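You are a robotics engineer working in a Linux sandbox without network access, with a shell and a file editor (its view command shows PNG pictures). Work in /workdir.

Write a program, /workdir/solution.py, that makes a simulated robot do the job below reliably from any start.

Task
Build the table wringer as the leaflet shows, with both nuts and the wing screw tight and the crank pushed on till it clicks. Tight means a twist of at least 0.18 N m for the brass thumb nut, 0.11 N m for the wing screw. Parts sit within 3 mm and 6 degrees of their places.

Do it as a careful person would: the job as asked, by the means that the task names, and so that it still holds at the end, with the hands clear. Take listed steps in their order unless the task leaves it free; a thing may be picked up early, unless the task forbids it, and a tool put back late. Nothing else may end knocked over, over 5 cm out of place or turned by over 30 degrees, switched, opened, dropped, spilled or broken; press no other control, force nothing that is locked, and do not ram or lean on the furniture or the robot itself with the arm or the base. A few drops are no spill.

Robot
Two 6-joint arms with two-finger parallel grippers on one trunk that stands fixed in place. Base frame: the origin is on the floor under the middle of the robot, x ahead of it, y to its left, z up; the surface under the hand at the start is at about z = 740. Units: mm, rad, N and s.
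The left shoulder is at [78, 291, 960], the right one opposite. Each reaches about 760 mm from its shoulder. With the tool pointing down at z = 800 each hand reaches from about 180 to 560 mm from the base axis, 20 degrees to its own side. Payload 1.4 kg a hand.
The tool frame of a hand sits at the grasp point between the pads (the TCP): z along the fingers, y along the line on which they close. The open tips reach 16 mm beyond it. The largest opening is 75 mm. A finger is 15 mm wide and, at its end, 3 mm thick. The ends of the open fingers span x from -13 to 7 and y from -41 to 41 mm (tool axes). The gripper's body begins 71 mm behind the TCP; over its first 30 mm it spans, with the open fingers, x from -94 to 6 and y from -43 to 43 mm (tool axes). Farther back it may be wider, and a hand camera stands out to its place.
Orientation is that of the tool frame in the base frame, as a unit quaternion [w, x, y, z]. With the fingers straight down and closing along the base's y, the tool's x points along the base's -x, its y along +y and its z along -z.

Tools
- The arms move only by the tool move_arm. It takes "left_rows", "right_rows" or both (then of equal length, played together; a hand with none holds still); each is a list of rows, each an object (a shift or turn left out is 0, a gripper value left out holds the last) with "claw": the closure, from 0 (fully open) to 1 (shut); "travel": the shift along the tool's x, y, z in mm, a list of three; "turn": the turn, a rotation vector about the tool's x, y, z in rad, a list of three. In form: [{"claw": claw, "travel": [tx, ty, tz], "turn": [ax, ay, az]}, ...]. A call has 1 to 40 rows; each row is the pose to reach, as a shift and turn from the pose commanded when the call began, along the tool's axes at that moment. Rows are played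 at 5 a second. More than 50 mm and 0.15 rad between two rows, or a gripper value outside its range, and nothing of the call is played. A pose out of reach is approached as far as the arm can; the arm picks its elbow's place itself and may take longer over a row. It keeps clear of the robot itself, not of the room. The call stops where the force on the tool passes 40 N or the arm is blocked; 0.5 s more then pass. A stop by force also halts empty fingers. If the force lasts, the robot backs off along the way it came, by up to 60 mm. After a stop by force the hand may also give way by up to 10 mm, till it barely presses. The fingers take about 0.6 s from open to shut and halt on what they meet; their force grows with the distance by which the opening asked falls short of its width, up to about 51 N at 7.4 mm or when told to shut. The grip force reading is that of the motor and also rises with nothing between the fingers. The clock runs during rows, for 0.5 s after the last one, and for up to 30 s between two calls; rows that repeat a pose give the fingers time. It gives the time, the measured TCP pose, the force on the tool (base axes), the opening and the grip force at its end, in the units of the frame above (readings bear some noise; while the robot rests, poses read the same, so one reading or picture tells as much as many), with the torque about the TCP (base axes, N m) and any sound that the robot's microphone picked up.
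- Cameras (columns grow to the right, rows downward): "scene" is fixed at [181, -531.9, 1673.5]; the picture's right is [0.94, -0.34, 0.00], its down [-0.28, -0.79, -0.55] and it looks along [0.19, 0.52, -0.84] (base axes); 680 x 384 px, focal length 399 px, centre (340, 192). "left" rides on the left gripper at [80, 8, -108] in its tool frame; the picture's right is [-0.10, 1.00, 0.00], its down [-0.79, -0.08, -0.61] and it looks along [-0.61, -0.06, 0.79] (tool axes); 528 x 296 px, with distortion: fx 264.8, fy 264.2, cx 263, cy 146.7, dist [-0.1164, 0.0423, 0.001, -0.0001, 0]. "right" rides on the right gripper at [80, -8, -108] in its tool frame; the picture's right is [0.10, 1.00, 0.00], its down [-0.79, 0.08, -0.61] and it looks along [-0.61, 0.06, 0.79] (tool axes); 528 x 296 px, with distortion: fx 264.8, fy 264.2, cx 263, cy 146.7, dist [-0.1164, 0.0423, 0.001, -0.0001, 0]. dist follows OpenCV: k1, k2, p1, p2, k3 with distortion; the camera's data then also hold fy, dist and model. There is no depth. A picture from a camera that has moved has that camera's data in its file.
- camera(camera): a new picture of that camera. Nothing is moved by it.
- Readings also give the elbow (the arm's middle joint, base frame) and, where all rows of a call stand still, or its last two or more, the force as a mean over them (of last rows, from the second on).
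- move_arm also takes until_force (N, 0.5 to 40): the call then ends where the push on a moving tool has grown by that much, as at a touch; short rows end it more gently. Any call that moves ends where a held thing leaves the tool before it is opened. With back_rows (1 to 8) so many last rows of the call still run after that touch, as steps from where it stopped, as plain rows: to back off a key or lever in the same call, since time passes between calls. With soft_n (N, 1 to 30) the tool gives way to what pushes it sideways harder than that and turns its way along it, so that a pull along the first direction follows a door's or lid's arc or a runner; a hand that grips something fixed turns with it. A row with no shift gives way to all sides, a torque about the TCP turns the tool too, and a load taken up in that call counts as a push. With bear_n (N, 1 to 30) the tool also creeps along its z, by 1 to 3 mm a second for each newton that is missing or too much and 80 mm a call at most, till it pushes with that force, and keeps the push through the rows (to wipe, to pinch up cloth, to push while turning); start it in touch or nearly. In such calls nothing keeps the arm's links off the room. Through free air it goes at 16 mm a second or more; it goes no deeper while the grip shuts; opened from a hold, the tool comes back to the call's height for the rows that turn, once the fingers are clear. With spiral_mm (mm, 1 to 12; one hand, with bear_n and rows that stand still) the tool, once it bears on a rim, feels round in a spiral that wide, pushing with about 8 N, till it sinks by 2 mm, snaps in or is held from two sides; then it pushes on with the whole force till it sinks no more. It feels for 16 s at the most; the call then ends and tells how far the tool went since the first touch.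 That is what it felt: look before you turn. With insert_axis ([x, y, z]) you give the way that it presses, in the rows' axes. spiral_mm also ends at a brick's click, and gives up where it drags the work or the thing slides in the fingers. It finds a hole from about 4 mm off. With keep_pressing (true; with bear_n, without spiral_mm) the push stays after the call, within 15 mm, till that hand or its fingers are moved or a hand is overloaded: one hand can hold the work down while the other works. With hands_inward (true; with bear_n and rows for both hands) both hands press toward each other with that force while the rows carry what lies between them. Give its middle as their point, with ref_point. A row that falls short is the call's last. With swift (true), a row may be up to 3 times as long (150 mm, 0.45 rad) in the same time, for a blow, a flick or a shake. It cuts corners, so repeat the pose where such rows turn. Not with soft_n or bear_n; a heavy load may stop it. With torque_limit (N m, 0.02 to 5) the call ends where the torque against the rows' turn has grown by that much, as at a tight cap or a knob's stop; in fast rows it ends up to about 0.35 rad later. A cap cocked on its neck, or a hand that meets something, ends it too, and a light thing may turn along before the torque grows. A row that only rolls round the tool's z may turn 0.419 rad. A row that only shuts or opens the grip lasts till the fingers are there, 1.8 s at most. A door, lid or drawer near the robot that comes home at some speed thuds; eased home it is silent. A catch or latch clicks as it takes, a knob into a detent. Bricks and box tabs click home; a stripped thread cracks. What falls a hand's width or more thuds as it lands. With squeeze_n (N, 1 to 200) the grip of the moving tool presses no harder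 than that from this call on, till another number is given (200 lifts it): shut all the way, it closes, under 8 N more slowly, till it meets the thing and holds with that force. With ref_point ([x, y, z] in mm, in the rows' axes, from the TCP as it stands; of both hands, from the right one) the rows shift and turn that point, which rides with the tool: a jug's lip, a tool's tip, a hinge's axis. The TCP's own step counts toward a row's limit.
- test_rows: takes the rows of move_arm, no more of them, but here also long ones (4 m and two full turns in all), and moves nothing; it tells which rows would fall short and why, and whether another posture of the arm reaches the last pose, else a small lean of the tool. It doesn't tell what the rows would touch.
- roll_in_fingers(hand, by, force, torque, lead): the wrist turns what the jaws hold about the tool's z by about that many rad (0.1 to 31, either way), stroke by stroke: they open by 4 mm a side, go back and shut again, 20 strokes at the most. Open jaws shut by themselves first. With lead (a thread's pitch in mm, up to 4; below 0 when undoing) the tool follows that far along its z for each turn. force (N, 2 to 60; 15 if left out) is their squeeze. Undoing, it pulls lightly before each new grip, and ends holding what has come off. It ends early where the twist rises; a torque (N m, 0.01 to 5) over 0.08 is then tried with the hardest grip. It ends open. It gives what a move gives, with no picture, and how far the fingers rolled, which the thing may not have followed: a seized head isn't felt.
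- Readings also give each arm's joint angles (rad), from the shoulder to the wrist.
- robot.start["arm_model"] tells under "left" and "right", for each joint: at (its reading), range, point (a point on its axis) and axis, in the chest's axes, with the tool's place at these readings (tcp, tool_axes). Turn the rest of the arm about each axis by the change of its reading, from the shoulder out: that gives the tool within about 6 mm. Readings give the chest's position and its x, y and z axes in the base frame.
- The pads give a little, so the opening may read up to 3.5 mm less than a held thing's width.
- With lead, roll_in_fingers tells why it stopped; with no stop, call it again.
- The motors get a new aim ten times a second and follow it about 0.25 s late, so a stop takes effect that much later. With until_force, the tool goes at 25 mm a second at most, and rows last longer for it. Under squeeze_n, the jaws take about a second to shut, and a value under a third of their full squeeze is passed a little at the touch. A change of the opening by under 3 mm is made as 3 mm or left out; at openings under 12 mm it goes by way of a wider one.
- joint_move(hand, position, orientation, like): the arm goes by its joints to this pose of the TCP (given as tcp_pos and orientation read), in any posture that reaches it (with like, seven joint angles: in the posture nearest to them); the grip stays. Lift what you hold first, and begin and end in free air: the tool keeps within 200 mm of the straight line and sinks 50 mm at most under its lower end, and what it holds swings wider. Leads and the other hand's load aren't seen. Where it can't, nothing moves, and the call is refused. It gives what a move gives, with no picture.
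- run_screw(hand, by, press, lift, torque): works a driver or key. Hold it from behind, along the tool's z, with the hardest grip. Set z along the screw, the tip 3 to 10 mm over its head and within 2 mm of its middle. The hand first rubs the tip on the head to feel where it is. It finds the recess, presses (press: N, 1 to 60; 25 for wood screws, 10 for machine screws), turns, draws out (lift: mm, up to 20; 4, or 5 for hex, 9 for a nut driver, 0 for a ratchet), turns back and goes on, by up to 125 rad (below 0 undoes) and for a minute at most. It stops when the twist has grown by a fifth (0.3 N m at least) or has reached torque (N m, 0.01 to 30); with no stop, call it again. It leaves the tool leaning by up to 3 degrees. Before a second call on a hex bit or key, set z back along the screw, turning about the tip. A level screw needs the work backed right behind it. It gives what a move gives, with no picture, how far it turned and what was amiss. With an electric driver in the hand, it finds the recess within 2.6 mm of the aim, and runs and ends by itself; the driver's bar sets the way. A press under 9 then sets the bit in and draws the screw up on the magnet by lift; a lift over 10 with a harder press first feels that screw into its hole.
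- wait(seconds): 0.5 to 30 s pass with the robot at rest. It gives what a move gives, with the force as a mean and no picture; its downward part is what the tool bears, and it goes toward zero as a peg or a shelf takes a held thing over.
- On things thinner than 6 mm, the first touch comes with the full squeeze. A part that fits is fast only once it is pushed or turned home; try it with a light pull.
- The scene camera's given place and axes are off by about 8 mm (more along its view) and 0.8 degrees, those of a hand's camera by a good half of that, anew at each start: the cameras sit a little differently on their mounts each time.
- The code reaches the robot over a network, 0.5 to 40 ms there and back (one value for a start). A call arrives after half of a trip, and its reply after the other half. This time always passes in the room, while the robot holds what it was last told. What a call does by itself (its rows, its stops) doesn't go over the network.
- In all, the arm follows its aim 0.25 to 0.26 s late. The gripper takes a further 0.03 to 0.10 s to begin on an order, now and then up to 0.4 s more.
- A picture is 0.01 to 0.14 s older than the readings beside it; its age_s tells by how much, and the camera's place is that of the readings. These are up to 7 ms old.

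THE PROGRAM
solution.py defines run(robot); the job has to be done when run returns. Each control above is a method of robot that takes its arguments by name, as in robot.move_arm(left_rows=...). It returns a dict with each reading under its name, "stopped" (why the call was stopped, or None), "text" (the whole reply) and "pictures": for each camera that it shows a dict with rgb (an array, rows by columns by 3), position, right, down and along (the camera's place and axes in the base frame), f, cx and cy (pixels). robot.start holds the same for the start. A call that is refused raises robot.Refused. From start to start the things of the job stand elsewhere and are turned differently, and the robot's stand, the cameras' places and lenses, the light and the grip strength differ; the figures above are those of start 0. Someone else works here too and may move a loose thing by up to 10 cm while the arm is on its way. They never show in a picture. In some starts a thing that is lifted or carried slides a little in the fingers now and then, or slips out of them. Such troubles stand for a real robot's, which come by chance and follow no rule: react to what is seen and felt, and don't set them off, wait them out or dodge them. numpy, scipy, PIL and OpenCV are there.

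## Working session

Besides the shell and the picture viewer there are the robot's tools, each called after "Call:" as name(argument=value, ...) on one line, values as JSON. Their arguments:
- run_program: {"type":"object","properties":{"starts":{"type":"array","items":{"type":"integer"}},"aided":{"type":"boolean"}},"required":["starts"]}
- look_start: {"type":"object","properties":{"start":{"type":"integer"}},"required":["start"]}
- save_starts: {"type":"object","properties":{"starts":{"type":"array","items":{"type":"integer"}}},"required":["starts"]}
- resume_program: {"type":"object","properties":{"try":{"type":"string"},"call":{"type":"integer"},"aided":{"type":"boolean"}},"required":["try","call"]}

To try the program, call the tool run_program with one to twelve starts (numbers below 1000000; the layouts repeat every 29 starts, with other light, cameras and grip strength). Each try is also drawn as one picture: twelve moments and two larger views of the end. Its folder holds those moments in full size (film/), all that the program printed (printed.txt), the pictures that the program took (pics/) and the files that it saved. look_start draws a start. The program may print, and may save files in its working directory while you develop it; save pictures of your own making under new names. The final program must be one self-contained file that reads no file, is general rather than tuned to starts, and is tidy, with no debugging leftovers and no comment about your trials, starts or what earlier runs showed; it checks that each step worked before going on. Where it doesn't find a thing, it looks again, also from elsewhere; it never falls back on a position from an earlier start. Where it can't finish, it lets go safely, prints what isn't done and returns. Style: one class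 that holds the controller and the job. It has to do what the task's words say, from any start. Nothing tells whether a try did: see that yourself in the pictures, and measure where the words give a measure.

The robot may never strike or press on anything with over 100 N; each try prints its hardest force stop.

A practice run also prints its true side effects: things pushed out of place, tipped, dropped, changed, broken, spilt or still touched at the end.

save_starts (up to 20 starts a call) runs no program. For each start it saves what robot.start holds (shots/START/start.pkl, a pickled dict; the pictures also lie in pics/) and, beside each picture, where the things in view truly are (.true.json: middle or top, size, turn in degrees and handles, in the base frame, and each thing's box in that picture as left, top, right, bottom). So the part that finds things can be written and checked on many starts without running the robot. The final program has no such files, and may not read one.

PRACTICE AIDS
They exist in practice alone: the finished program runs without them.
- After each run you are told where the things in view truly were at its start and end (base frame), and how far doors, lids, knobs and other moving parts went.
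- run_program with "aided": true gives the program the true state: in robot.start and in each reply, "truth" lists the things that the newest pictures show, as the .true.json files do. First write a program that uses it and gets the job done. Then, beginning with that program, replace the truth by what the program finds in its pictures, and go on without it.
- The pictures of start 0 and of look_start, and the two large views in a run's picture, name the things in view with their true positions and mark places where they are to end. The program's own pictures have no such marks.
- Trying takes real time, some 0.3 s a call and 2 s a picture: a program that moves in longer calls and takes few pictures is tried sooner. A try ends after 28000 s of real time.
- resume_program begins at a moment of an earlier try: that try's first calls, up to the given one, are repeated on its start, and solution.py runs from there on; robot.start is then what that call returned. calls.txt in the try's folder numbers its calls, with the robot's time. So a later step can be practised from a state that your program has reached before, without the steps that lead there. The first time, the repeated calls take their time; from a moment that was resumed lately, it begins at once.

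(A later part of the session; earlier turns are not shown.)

```bash
cd /workdir && ls && wc -l src/*.py && cat mk.sh mkfinal.sh && cat dev/hooks.py && cat dev/s10.py && cat dev/lg.sh
```

```text
__pycache__
dev
k0.py
lay.py
mk.sh
mkfinal.sh
pics
runs
shots
solution.py
src
start0
tmp
tools_up.py
    29 src/a_head.py
    94 src/b_geometry.py
   125 src/c_arm.py
   125 src/d_shapes.py
   118 src/e_parts.py
   328 src/f_picture.py
   167 src/fz_grips.py
   122 src/g_filter.py
   149 src/h_find.py
   217 src/i_motion.py
   201 src/j_plan.py
   203 src/k_survey.py
   131 src/l_hands.py
   261 src/m_walk.py
   382 src/n_job.py
     4 src/z_run.py
  2656 total
#!/bin/bash
# mk.sh script.py [checkpoints]
cd /workdir; cat src/[a-y]*.py > solution.py; echo >> solution.py; cat dev/hooks.py >> solution.py
S=$1; shift; echo -n "CK=[" >> solution.py; for c in "$@"; do echo -n "'$(ls /workdir/runs/$c*)'," >> solution.py; done; echo "]" >> solution.py
cat $S >> solution.py; python3 -m py_compile solution.py && grep -n "^CK=" solution.py
#!/bin/bash
cd /workdir; cat src/[a-z]*.py > solution.py; python3 -m py_compile solution.py && wc -l solution.py
# development hooks, appended to the concatenated source
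import pickle as _pk, time as _t, os as _os, traceback as _tb, glob as _glob
np.set_printoptions(suppress=True,precision=1,linewidth=200)
class _Count:
    def __init__(s,r,n): s._r=r; s.n=n; s.Refused=r.Refused; s.start=r.start; s.truth=None
    def __getattr__(s,k):
        f=getattr(s._r,k)
        def g(**a):
            s.n+=1; r=f(**a); s.truth=r.get('truth') or s.truth; return r
        return g
class _P(_pk.Pickler):
    def persistent_id(s,o):
        if isinstance(o,Record):
            for k,m in SHAPES.items():
                if o is m: return k
            for i,st in enumerate(STEPS):
                for j,m in enumerate(st):
                    if o is m: return (i,j)
class _U(_pk.Unpickler):
    def persistent_load(s,k): return SHAPES[k] if isinstance(k,str) else STEPS[k[0]][k[1]]
def LOG(*a):
    with open('log.txt','a') as f: print(*a,file=f)
def dd(T): v=untwist(T); return f'{v[:3]} {v[3:]/DEG}'
class Dev(Wringer):
    def __init__(s,robot,ck=None):
        s.npic=0; s.last=None
        if ck:
            s.__dict__.update(_U(open(ck,'rb')).load()); s.robot=_Count(robot,s.n); s.npic=0; s.__dict__.setdefault('clicked',False)
            for t in s.things: t.__dict__.setdefault('sits',bool(t.seat))
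        else: super().__init__(_Count(robot,0))
        s.t0=_t.process_time()
    def log(s,*a): LOG(f"{s.robot.n} {s.reply['time']:.0f}s",*a)
    def ck(s,name):
        s.n=s.robot.n; d={k:v for k,v in s.__dict__.items() if k not in('robot','last')}; d['reply']={k:v for k,v in s.reply.items() if k not in('pictures',)}
        _P(open(f'ck{s.n:04d}_{name}.pkl','wb')).dump(d); s.log('CK',name,f'cpu {_t.process_time()-s.t0:.0f}')
    def call(s,c,**a):
        r=super().call(c,**a); t=r['text']
        if r['stopped'] or c!='move_arm' or 'reach' in t or 'hear' in t or 'sound' in t.lower(): s.log('  >',c,'|',' '.join(l for l in t.split('\n') if not l.startswith(('left_','right_','chest','time:','left j','right j')))[:260])
        return r
    def flush(s):
        pic=s.last
        if pic is None: return
        s.last=None; im=cv2.resize((255*(pic.rgb/255.)**.8).astype('u1'),None,fx=2,fy=2,interpolation=cv2.INTER_CUBIC)
        for f in pic.fits:
            if f.count:
                for u,ok in zip(f.uv,f.edges.found): cv2.circle(im,tuple((((u+.5)*2-.5)*16).astype(int)),12,(0,255,255) if ok else (255,0,255),-1,cv2.LINE_AA,4)
        cv2.putText(im,f'{pic.n} {pic.hand}',(4,20),0,.6,(255,0,255),2); _os.makedirs('ov',exist_ok=True); cv2.imwrite(f'ov/{pic.n:04d}.jpg',im[...,::-1],[1,90])
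        _P(open(f'ov/{pic.n:04d}.pkl','wb')).dump(dict(pic={**{k:v for k,v in vars(pic).items() if k not in('odds','fits','rgb')},'rgb':pic.rgb.astype('u1')},state=pic.state))
    def snap(s): 
        import copy
        return dict(things=[copy.copy(t) for t in s.things],errors=copy.deepcopy(s.errors),cov=s.cov.astype('f4'),mount=s.mount,seen_at=dict(s.seen_at),truth=s.robot.truth)
    def look(s,h):
        s.flush(); p=super().look(h); p.fits=[]; p.n=s.robot.n; p.state=s.snap(); s.last=p; return p
    def note(s,pic,f):
        if f.count: f.uv=project(pic,apply(f.T,f.edges.points)); pic.fits.append(f)
    def measure(s,pic,th,*a,**k):
        T0=inv(s.eye(pic))@th.pose; f=super().measure(pic,th,*a,**k); s.note(pic,f)
        if s.table is not None: s.log(f'  meas {pic.n} {th.kind} share {f.share:.2f} n {f.count:.0f} sur {f.surprise:.0f} {"" if f.good else "BAD"}',dd(inv(T0)@f.T))
        return f
    def check_load(s,h,pic,*a,**k):
        th=s.load[h]; g=th.gripped; f=super().check_load(h,pic,*a,**k); s.note(pic,f); s.log(f'  load {pic.n} {th.kind} share {f.share:.2f} n {f.count:.0f} w {s.width(h)}',dd(th.held@inv(g))); return f
    def plan(s,th,goal,*a,**k):
        t=_t.process_time(); L=super().plan(th,goal,*a,**k); g=GRIPS[th.kind]
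        for l in L:
            k=norm((g.poses-l.grip).reshape(-1,16)).argmin(); s.log(f'PLAN {th.kind} {l.hand} cost {l.cost:.1f} tilt {g.tilts[k]} lean {g.leans[k]} at',apply(l.grip,[0,0,9]),l.start.pose[:3,3],'->',l.end.poses[l.last][:3,3],f'cpu {_t.process_time()-t:.1f}')
        return L
    def approach(s,h,T,*a,**k):
        n=s.robot.n; r=super().approach(h,T,*a,**k); s.log(f'  appr calls {s.robot.n-n} miss',(s.tool(h)-T)[:3,3],'F',s.reply[h+'_force']); return r
    def route(s,h,g,*a,**k):
        t=_t.process_time(); r=super().route(h,g,*a,**k); t=_t.process_time()-t
        if t>1 or r is None: s.log(f'  route cpu {t:.1f} rows',None if r is None else len(r))
        return r
    def swing(s,e,a,h,g,w):
        want=s.frame.pose@swinging(e,a,1.); s.log('SWING',e,round(a/DEG),h,w,dd(g)); super().swing(e,a,h,g,w); s.log('  frame',s.frame.pose[:2,3],round(yaw_of(s.frame.pose)/DEG),'miss',dd(inv(want)@s.frame.pose)); s.ck('swing')
    def walks(s,*b):
        W=super().walks(*b); s.log('walks',len(W),*[(round(float(w.cost),1),[(int(e),round(a/DEG)) for e,a in w.swings],[t.kind for t in w.in_way],w.pose[:2,3].round(),round(yaw_of(w.pose)/DEG)) for w in W[:1]]); return W
    def move(s,h,*a,**k):
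        r=super().move(h,*a,**k)
        if getattr(s,'verb',0): s.log('    mv',dd(inv(s.order[h])@s.reading(h)),'dz',round((s.reading(h)-s.order[h])[2,3],1),'F',s.reply[h+'_force'],s.reply[h+'_torque'],s.width(h))
        return r
    def gauge(s,pic,th,hs):
        global seek
        o=seek; F=[]
        def sk(*a,**k): F.append(o(*a,**k)); return F[-1]
        seek=sk; h=super().gauge(pic,th,hs); seek=o
        f=max(F,key=lambda f:f.share*(f.count>=12)); s.note(pic,f)
        s.log(f'  GAUGE {pic.n} {th.kind}',h,' '.join(f'{f.share:.2f}/{f.count:.0f}' for f in F[:5]),untwist(inv(s.frame.pose@th.seat.pose)@s.eye(pic)@f.T)[3:]/DEG); return h
    def advance(s,leg,*a,**k):
        r=super().advance(leg,*a,**k); s.trace=getattr(s,'trace',[])+[s.offset(leg)]; return r
    def creep(s,leg,ax,mm,*a,**k):
        s.trace=[s.offset(leg)]; r=super().creep(leg,ax,mm,*a,**k); s.log(f'  creep to {mm:.1f}',r,' '.join('%.1f,%.1f,%.1f'%tuple(o) for o in s.trace[:1]+s.trace[1:][-5:]),'F',s.reply[leg.hand+'_force']); return r
    def wiggle(s,leg,*a,**k): r=super().wiggle(leg,*a,**k); s.log('  WIGGLE',r,s.offset(leg)); return r
    def recover(s):
        if any(s.load.values()) or any(t.lost for t in s.things): s.log('RECOVER')
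        super().recover()
    def set_fingers(s,h,o,**k):
        if k.get('squeeze_n')==200: s.log('    end of stroke tq',s.reply[h+'_torque'][2],'F',s.reply[h+'_force'],s.width(h))
        super().set_fingers(h,o,**k)
        if o==0 and not k: s.log('  shut',s.width(h),s.reply[h+'_force'])
    def install(s,sp):
        s.log('INSTALL',sp.kind,sp.pose[:3,3])
        try: super().install(sp)
        except Setback as e: s.log('SETBACK',e); raise
        s.ck(sp.kind.replace(' ','')); s.done=getattr(s,'done',0)+1
    def job(s,upto=99):
        if s.frame is None: s.learn_cameras(); s.survey(); s.ck('survey')
        if not any(t.seat for t in s.things): s.persist(s.place_frame); s.ck('placed')
        L=[sp for st in STEPS for sp in st]; n=sum(bool(t.seat) for t in s.things)
        for sp in L[n-getattr(s,'redo',0):upto]: s.persist(s.install,sp)
        s.log('DONE'); s.withdraw(); print('BUILT')
    def dump(s):
        for t in s.things: s.log('   ',t.kind,apply(t.pose,t.model.middle),round(yaw_of(t.pose)/DEG),'lost' if t.lost else '')
def run(robot):
    ck=None
    if robot.start['time']>0: ck=min(CK,key=lambda f:abs(_U(open(f,'rb')).load()['reply']['time']-robot.start['time']))
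    assert ck or robot.start['time']==0
    s=Dev(robot,ck)
    try: script(s)
    except Exception: LOG(_tb.format_exc()); print('CRASH',_tb.format_exc().strip().split(chr(10))[-1]); s.ck('crash')
    s.flush()
def script(s): s.job()
#!/bin/bash
# lg.sh RUN [from-call] [to-call]
grep -v -e "meas .* frame" -e "appr calls" -e "end of stroke" -e "meas .* beam" /workdir/runs/$1/log.txt | awk -v a=${2:-0} -v b=${3:-99999} '($1+0>=a && $1+0<=b) || $1+0==0' | sed -e 's/  */ /g' | cut -c1-${W:-150}
```

```bash
cd /workdir && cat src/n_job.py src/z_run.py
```

```text
    # -- putting parts in -----------------------------------------------------------------------

    def bring(self, thing, goal):
        """Picks a thing up with a grip that suits its goal, if need be by way of other places."""
        for _ in range(8):
            if not self.handy(thing):
                thing.lost = not thing.seat
                raise Setback(f"the {thing.kind} is out of reach")
            if not thing.seat and self.pick_cost(thing) > POOR and self.rough_hold(thing):
                self.tug(thing)
                continue
            leg = self.plan(thing, goal)[0]
            self.pick(thing, leg)
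            if leg.end is goal:
                return leg
            self.set_down(thing, leg.end, leg.end.poses[leg.last])
        raise Setback(f"the {thing.kind} does not get nearer to its place")

    def seat_tool(self, leg, mm):
        """The tool's pose that holds a leg's part at a distance from its seat."""
        return (self.frame.pose @ shift(mm * leg.spot.axis + leg.aside) @ leg.spot.pose @ leg.turn
                @ inv(leg.thing.held))

    def offset(self, leg):
        """The way from the seat to the held part, in the frame's axes."""
        return (inv(self.frame.pose) @ self.tool(leg.hand) @ leg.thing.held - leg.spot.pose)[:3, 3]

    def level(self, leg):
        return self.offset(leg) @ leg.spot.axis

    def advance(self, leg, way, steer=False, step=4, **options):
        """Shifts a part along the frame's axes; the order keeps its lead on the lagging arm.

        Steering also makes up for what the part is off the line into its seat."""
        hand, tool, held = leg.hand, self.tool(leg.hand), leg.thing.held
        here, there = self.aim(hand, np.array([tool, shift(self.frame.pose[:3, :3] @ way) @ tool]))
        order = there @ inv(here) @ self.order[hand]
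        if steer:
            part, goal = tool @ held, self.seat_tool(leg, self.level(leg)) @ held
            turn = spin("z", 0.6 * yaw_of(goal @ inv(part)) * (leg.thing.model.radius > 70))
            order = shift(0.8 * (goal - part)[:3, 3]) @ about(part[:3, 3], turn) @ order
        return self.play(hand, self.line(self.order[hand], [order], step), hold=1, **options)

    def creep(self, leg, axis, mm, steer_above=np.inf):
        """Leads a part down an axis in small steps, to a level; tells whether it got there."""
        levels, step = [self.offset(leg) @ axis], 2.5 if axis[2] else 4.5
        while levels[-1] > mm + 1:
            self.advance(leg, -min(step, levels[-1] - mm + step - 2) * axis, levels[-1] > steer_above)
            levels.append(self.offset(leg) @ axis)
            push = self.reply[leg.hand + "_force"] @ self.frame.pose[:3, :3] @ axis
            if levels[-1] > mm + 1 and (push > 16 or (len(levels) > 2 and levels[-3] - levels[-1] < 1.5)):
                return False
        return True

    def wiggle(self, leg, mm, radii=(4, 6.5, 9)):
        """Moves a part that has caught round in circles; tells whether it then got down to a level."""
        hand, axis = leg.hand, leg.spot.axis
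        turns = np.arange(13) * 30 * DEG
        circle = np.c_[np.cos(turns), np.sin(turns)] @ np.eye(3)[axis == 0] @ self.frame.pose[:3, :3].T
        for radius in radii:
            level = self.level(leg)
            start = shift(self.frame.pose[:3, :3] @ axis) @ self.order[hand]
            self.play(hand, self.line(self.order[hand], [*shift(radius * circle) @ start, start], 5), hold=1)
            if self.level(leg) < level - 2 and self.creep(leg, axis, mm):
                return True
        return self.level(leg) < mm + 1

    def centre(self, leg):
        """Finds the middle of a roller's play between the cheeks by feel; its ends are out of sight."""
        along, ends = np.array([1.0, 0, 0]), []
        self.advance(leg, np.array([0, 0, -10]))
        for side, mm in ((1, 7), (-1, 19)):
            self.advance(leg, side * mm * along)
            self.creep(leg, -side * along, -18)
            ends.append(self.offset(leg)[0])
        tool, thing = self.tool(leg.hand), leg.thing
        if ends[0] - ends[1] < 22:
            thing.held = thing.gripped = (inv(tool) @ shift(-np.mean(ends) * self.frame.pose[:3, 0])
                                          @ tool @ thing.held)
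        self.advance(leg, 12 * along)

    def line_up(self, leg):
        """Looks at the part and the frame together."""
        pic = self.look(leg.hand)
        self.anchor(pic)
        fit = self.check_load(leg.hand, pic)
        if fit.share < 0.4 and fit.count > 40 and self.level(leg) > leg.spot.touches[0]:
            raise Setback(f"the {leg.thing.kind} can't be made out in the fingers")
        slid = untwist(leg.thing.held @ leg.thing.grip)
        if norm(slid[:3]) + 40 * norm(slid[3:]) > 6 and not self.feasible(
                leg.hand, np.array([self.seat_tool(leg, mm) for mm in (self.level(leg), leg.drop)]), 0.02):
            raise Setback(f"the {leg.thing.kind} has slid in the fingers")

    def lead_in(self, leg):
        """Leads a part past each point at which it may catch; tells whether it got to its seat."""
        spot, end, seen = leg.spot, leg.drop or leg.spot.rest - 1, np.inf
        touches = [touch for touch in spot.touches if touch > end]
        for touch in touches + [end]:
            if touch == end:
                leg.aside = spot.bias
            way = self.level(leg) - touch - (5 if touch == end else 9)
            count = int(np.ceil((way - 2) / 20))
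            for _ in range(count):
                if not self.advance(leg, -way / count * spot.axis, True, 6, until_force=22):
                    return False
            if touch < seen - 40 and touch > end:
                seen = touch
                self.line_up(leg)
            mm, steer_above = max(touch - 5, end), touch + 1 if touch > end else -np.inf
            if not self.creep(leg, spot.axis, mm, steer_above):
                if not leg.drop and self.level(leg) < spot.rest + 3:
                    if spot.rest:
                        self.wiggle(leg, end, radii=(5,))
                    break
                if not self.wiggle(leg, max(mm, end + 2)):
                    return leg.drop > 0 and self.level(leg) < min(spot.touches) - 12
            if "roller" in spot.kind and touch == touches[0]:
                self.centre(leg)
        return True

    def insert(self, thing, leg, spot):
        """Brings a part into its seat, trying a little aside where it catches, and lets go of it."""
        leg.thing, leg.spot, leg.aside = thing, spot, np.zeros(3)
        leg.turn = inv(leg.end.pose) @ leg.end.ends[leg.last]
        leg.drop = norm((leg.end.poses - leg.end.ends)[leg.last][:3, 3])
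        hovers = np.array([self.seat_tool(leg, spot.free + more) for more in (24, 12, 0)])
        self.travel(leg.hand, next((T for T in hovers if self.feasible(leg.hand, T[None], 0.06)), hovers[-1]))
        self.settle(leg.hand)
        try:
            self.line_up(leg)
            self.advance(leg, np.zeros(3), True)
            for aside in ASIDES:
                leg.aside = (2.5 if "roller" in spot.kind else 1) * np.dot(aside, np.eye(3)[spot.axis == 0])
                if self.lead_in(leg):
                    if spot.kind == "crank":
                        self.relax(leg.hand)
                    pose = self.frame.pose @ shift(spot.rest * spot.axis + leg.aside) @ spot.pose @ (
                        np.eye(4) if spot.kind == "crank" else leg.turn)
                    self.let_go(leg.hand, pose, leg.end.slack)
                    return self.attach(thing, spot, pose)
                self.move(leg.hand, self.seat_tool(leg, spot.touches[0] + 14), 6, hold=1)
            raise Setback(f"the {thing.kind} does not go in")
        except Setback:
            if thing.hand:
                self.advance(leg, (spot.free - self.level(leg)) * spot.axis, step=8)
            raise

    def gauge(self, pic, thing, heights):
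        """The way from a part's seat to the part, trying some heights; None if it does not show."""
        self.anchor(pic)
        back, others = inv(self.eye(pic)), self.occluders(pic, thing)
        axis = self.frame.pose[:3, :3] @ thing.seat.axis
        turns = np.arange(-45, 45, 5) * DEG if thing.kind == "screw" else 0
        x, y, z, turn = grid((-1.5, 0, 1.5), (-1.5, 0, 1.5), np.arange(-4, 4.1), turns)
        spread, best = np.diag([1.0] * 3 + [(1 / thing.model.radius) ** 2] * 3) + thing.model.slack, (0.6, None)
        for k, height in enumerate(heights):
            T = back @ shift((height - self.height(thing)) * axis) @ thing.pose
            fit = seek(pic, thing.model, T, shift(x, y, z) @ spin("z", turn), spread, others)
            if fit.count >= 12:
                best = max(best, (fit.share - 0.1 * (k > 0), fit), key=lambda b: b[0])
            if best[0] > 0.75:
                break
        if best[1] is None:
            return None
        pose = inv(back) @ best[1].T
        offset = (inv(self.frame.pose) @ pose - thing.seat.pose)[:3, 3]
        thing.pose = (shift((offset @ thing.seat.axis - self.height(thing)) * axis) @ thing.pose
                      @ spin("z", yaw_of(inv(thing.pose) @ pose) * (thing.kind == "screw")))
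        return offset

    def inspect(self, thing, hand):
        """Tells whether a part sits in its place; a doubt is settled by views from elsewhere."""
        spot, verdicts = thing.seat, []
        heights = np.r_[spot.rest, np.arange(spot.rest + 8, spot.touches[0] + 4, 8)]
        points = apply(thing.pose, thing.model.points)
        for view in range(4):
            if view:
                hand, tool = self.viewpoint(points, np.ones(len(points)))
                self.travel(hand, tool, 5)
            offset = self.gauge(self.look(hand), thing, heights)
            if offset is not None:
                verdicts.append(offset @ spot.axis < spot.rest + 6 and (
                    thing.kind != "pan" or norm(offset[:2]) < 2.4))
                if verdicts[-1] or len(verdicts) > 1:
                    return verdicts[-1]
        if verdicts:
            return False
        thing.lost = True
        self.search(4)
        thing.lost = False
        return bool(thing.seat)

    def turning(self, thing, spot):
        """The hand, the grip and the range of angles with which a nut or screw is best turned."""
        thread, choices = THREADS[thing.kind], []
        angles = np.arange(144) * 5 * DEG
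        for hand, tilt in product(HANDS, (0, 10, 20, 30)):
            grip = grips([(0, 0, thread.height)], (0,), (tilt,), 0, (thread.depth,)).poses[0]
            tools = self.frame.pose @ spot.pose @ spin("z", angles[:72]) @ grip
            good = self.reach(hand, np.stack([tools, shift(0, 0, spot.rest) @ tools])).min(0) > 0.07
            if good.any():
                good[good] = self.clearance(hand, tools[good], thread.opening, [thing], alone=True) > 4
                runs = np.flatnonzero(np.r_[True, ~np.tile(good, 2), True]) - 1
                k = np.diff(runs).argmax()
                low, high = angles[runs[k] + 1], angles[runs[k + 1] - 1]
                arc = min(high - low, np.pi)
                arc -= (arc + 1e-6) % thread.sector - 1e-6
                choices.append(Record(hand=hand, grip=grip, arc=arc, low=(low + high - arc) / 2,
                                      merit=arc / DEG - tilt))
        best = max(choices, key=lambda choice: choice.merit, default=None)
        return best if best and best.arc > 85 * DEG else None

    def tighten(self, thing, spot):
        """Turns a nut or screw down, stroke by stroke, till it resists with the twist asked for."""
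        thread, way = THREADS[thing.kind], self.turning(thing, spot)
        if way is None:
            raise Setback(f"no hand can turn the {thing.kind}")
        hand, high = way.hand, way.low + way.arc + 0.05

        def tools(angles):
            at = shift(thing.pose[:3, 3]) @ spin("z", yaw_of(self.frame.pose) + angles)
            return at @ way.grip

        def arc(a, b, step):
            return self.aim(hand, tools(np.linspace(a, b, int(abs(b - a) / step) + 2)[1:]))

        def first_angle():
            return high - (high - yaw_of(inv(self.frame.pose) @ thing.pose)) % thread.sector

        lifts = np.array([35, 25, 15, 8])
        lift = lifts[np.argmax(self.reach(hand, self.backed(tools(high), lifts[:, None])) > 0.03)]
        self.travel(hand, self.backed(tools(high), lift), thread.opening)
        self.settle(hand)
        self.gauge(self.look(hand), thing, [self.height(thing)])
        self.approach(hand, tools(high), 2, 1, 8)
        angle, friction = high, []
        for stroke in range(int((self.height(thing) + 6) / PITCH * 2 * np.pi / way.arc)):
            if stroke % 5 == 4:
                self.gauge(self.look(hand), thing, [self.height(thing)])
            start = first_angle()
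            self.play(hand, arc(angle, start, 0.26), hold=1, swift=True)
            self.set_fingers(hand, 0, squeeze_n=30)
            step = 0.13 if self.height(thing) > 2 else 0.08
            free = self.play(hand, arc(start, way.low, step), hold=0, torque_limit=0.15)
            angle = way.low
            if free:
                friction.append(self.reply[hand + "_torque"][2])
            else:
                angle = yaw_of(self.tool(hand) @ inv(tools(angle))) + angle
                angle = way.low + wrap(angle - way.low - way.arc / 2) + way.arc / 2
            enough, twists = np.clip(np.median(friction + [0.1]), 0.05, 0.2) + thread.twist, [0]
            while min(twists[-2:]) < enough and angle > way.low - 0.1 and not free:
                angle -= 0.05
                self.move(hand, tools(angle), hold=1)
                twists.append(self.reply[hand + "_torque"][2])
            self.set_fingers(hand, thread.opening, squeeze_n=200)
            sunk = min(PITCH * (start - angle) / 2 / np.pi, max(self.height(thing), 0))
            thing.pose = shift(0, 0, -sunk) @ thing.pose @ spin("z", angle - start)
            if min(twists[-2:]) >= enough:
                self.move(hand, self.backed(tools(angle), lift), 8)
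                return
        self.move(hand, self.backed(tools(angle), lift), 8)
        raise Setback(f"the {thing.kind} does not get tight")

    def pushing(self, crank, spot):
        """The best way to push on the crank's hub, as a leg; None if there is none."""
        tools, axis = self.frame.pose @ spot.pose @ PUSHES.poses, self.frame.pose[:3, 0]
        ways, best = shift(np.outer((-2, 30, -45), axis))[:, None] @ tools, (np.inf, None)
        for hand in HANDS:
            margin = self.reach(hand, ways).min(0)
            for k in np.argsort(np.where(margin > 0.04, PUSHES.costs + 2 * np.maximum(
                    1 - margin / 0.25, 0) ** 2, np.inf))[:min((margin > 0.04).sum(), 60)]:
                gap = self.clearance(hand, ways[:2, k], 0, [crank] + self.all_of("wooden roller"), alone=True)
                cost = PUSHES.costs[k] + 2 * max(1 - margin[k] / 0.25, 0) ** 2 + 3 * max(
                    1 - gap.min() / 15, 0) ** 2
                if gap.min() > 4 and cost < best[0]:
                    best = cost, Record(hand=hand, spot=spot, aside=np.zeros(3), turn=np.eye(4), cost=cost,
                                        thing=Record(held=inv(PUSHES.poses[k]), model=crank.model))
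        return best[1]

    def click_home(self, crank, spot):
        """Pushes the crank, which hangs loosely on its shaft, along the shaft till it clicks."""
        leg = self.pushing(crank, spot)
        if leg is None:
            raise Setback("no hand can push the crank home")
        self.travel(leg.hand, self.seat_tool(leg, 30), 0)
        self.settle(leg.hand)
        self.anchor(self.look(leg.hand))
        for _ in range(28):
            if (not self.advance(leg, -4 * spot.axis, True, 3) or self.clicked or self.level(leg) < -14
                    or self.reply[leg.hand + "_force"] @ self.frame.pose[:3, 0] > 33):
                break
        self.move(leg.hand, self.seat_tool(leg, 30), 8)
        crank.sits = self.inspect(crank, leg.hand)
        if not (crank.sits and self.clicked):
            raise Setback("the crank does not click home")

    def height(self, thing):
        """How far a part in the frame is known to be from its seat."""
        return apply(inv(self.frame.pose), thing.pose[:3, 3]) @ thing.seat.axis - (
            thing.seat.pose[:3, 3] @ thing.seat.axis)

    def install(self, spot):
        """Brings one part to its seat, and sees to it that it sits there."""
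        thing = next((thing for thing in self.things if thing.seat is spot), None)
        if thing is None or not (thing.sits or np.isinf(self.pick_cost(thing))):
            thing = thing or min((t for t in self.all_of(spot.kind) if not t.seat), key=self.pick_cost)
            leg, self.clicked = self.bring(thing, self.seating(spot)), False
            self.insert(thing, leg, spot)
            thing.sits = spot.kind == "crank" or self.inspect(thing, leg.hand)
            if not thing.sits:
                raise Setback(f"the {thing.kind} does not sit in its place")
            if not spot.rest and spot.kind != "crank":
                thing.pose = shift(0, 0, -self.height(thing)) @ thing.pose
        if spot.kind in THREADS:
            self.tighten(thing, spot)
        elif spot.kind == "crank" and not self.clicked:
            self.click_home(thing, spot)

    # -- the job --------------------------------------------------------------------------------

    def search(self, tries):
        """Looks for the things that have fallen or were moved, beginning where they were last."""
        lost = [thing.pose[:3, 3] for thing in self.things if thing.lost]
        if any(map(self.missing, GROUPS)):
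            away = norm(CELLS[:, None, :2] - np.array(lost)[:, :2]).min(1) if lost else abs(CELLS[:, 1]) / 8
            self.comb(np.exp(-(away / 110) ** 2) + 0.03 * np.exp(-(away / 350) ** 2), [], tries)

    def recover(self):
        """Puts back what a hand holds, and finds what is lost."""
        for thing in filter(None, self.load.values()):
            self.put_back(thing)
        self.search(12)
        lacking = [kind for group in GROUPS for kind in self.missing(group)]
        if lacking:
            raise Setback("not found: " + ", ".join(lacking))

    def persist(self, action, *arguments, tries=5):
        """Does a step; after a setback it puts things in order and begins the step anew."""
        for attempt in range(1, tries + 1):
            try:
                self.recover()
                return action(*arguments)
            except Setback as setback:
                print(f"Setback: {setback}.")
                if attempt == tries:
                    raise

    def release(self, hand):
        """Puts back what a hand holds; failing that, lowers it on to whatever is under it."""
        try:
            self.put_back(self.load[hand])
        except Setback:
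            if self.load[hand]:
                self.move(hand, shift(0, 0, TABLE - self.tool(hand)[2, 3]) @ self.tool(hand), 5, until_force=15)
                self.let_go(hand, self.tool(hand) @ self.load[hand].held, 10)

    def withdraw(self):
        """Sets down what the hands hold, and takes them out of the way."""
        for hand in sorted(HANDS, key=lambda hand: not self.load[hand]):
            try:
                if self.load[hand]:
                    self.release(hand)
                self.go(hand, PARKED[hand])
            except Setback as setback:
                print(f"The {hand} hand stays where it is: {setback}.")

    def work(self):
        """Does the job, or tells what is left of it."""
        spots = [spot for step in STEPS for spot in step]
        try:
            self.learn_cameras()
            self.survey()
            self.persist(self.place_frame)
            while spots:
                self.persist(self.install, spots[0])
                spots.pop(0)
            print("The wringer is built.")
        except Exception as trouble:
            print(f"Stopped, as {trouble}. Not done: " + ", ".join(spot.kind for spot in spots) + ".")
        self.withdraw()



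def run(robot):
    Wringer(robot).work()
```

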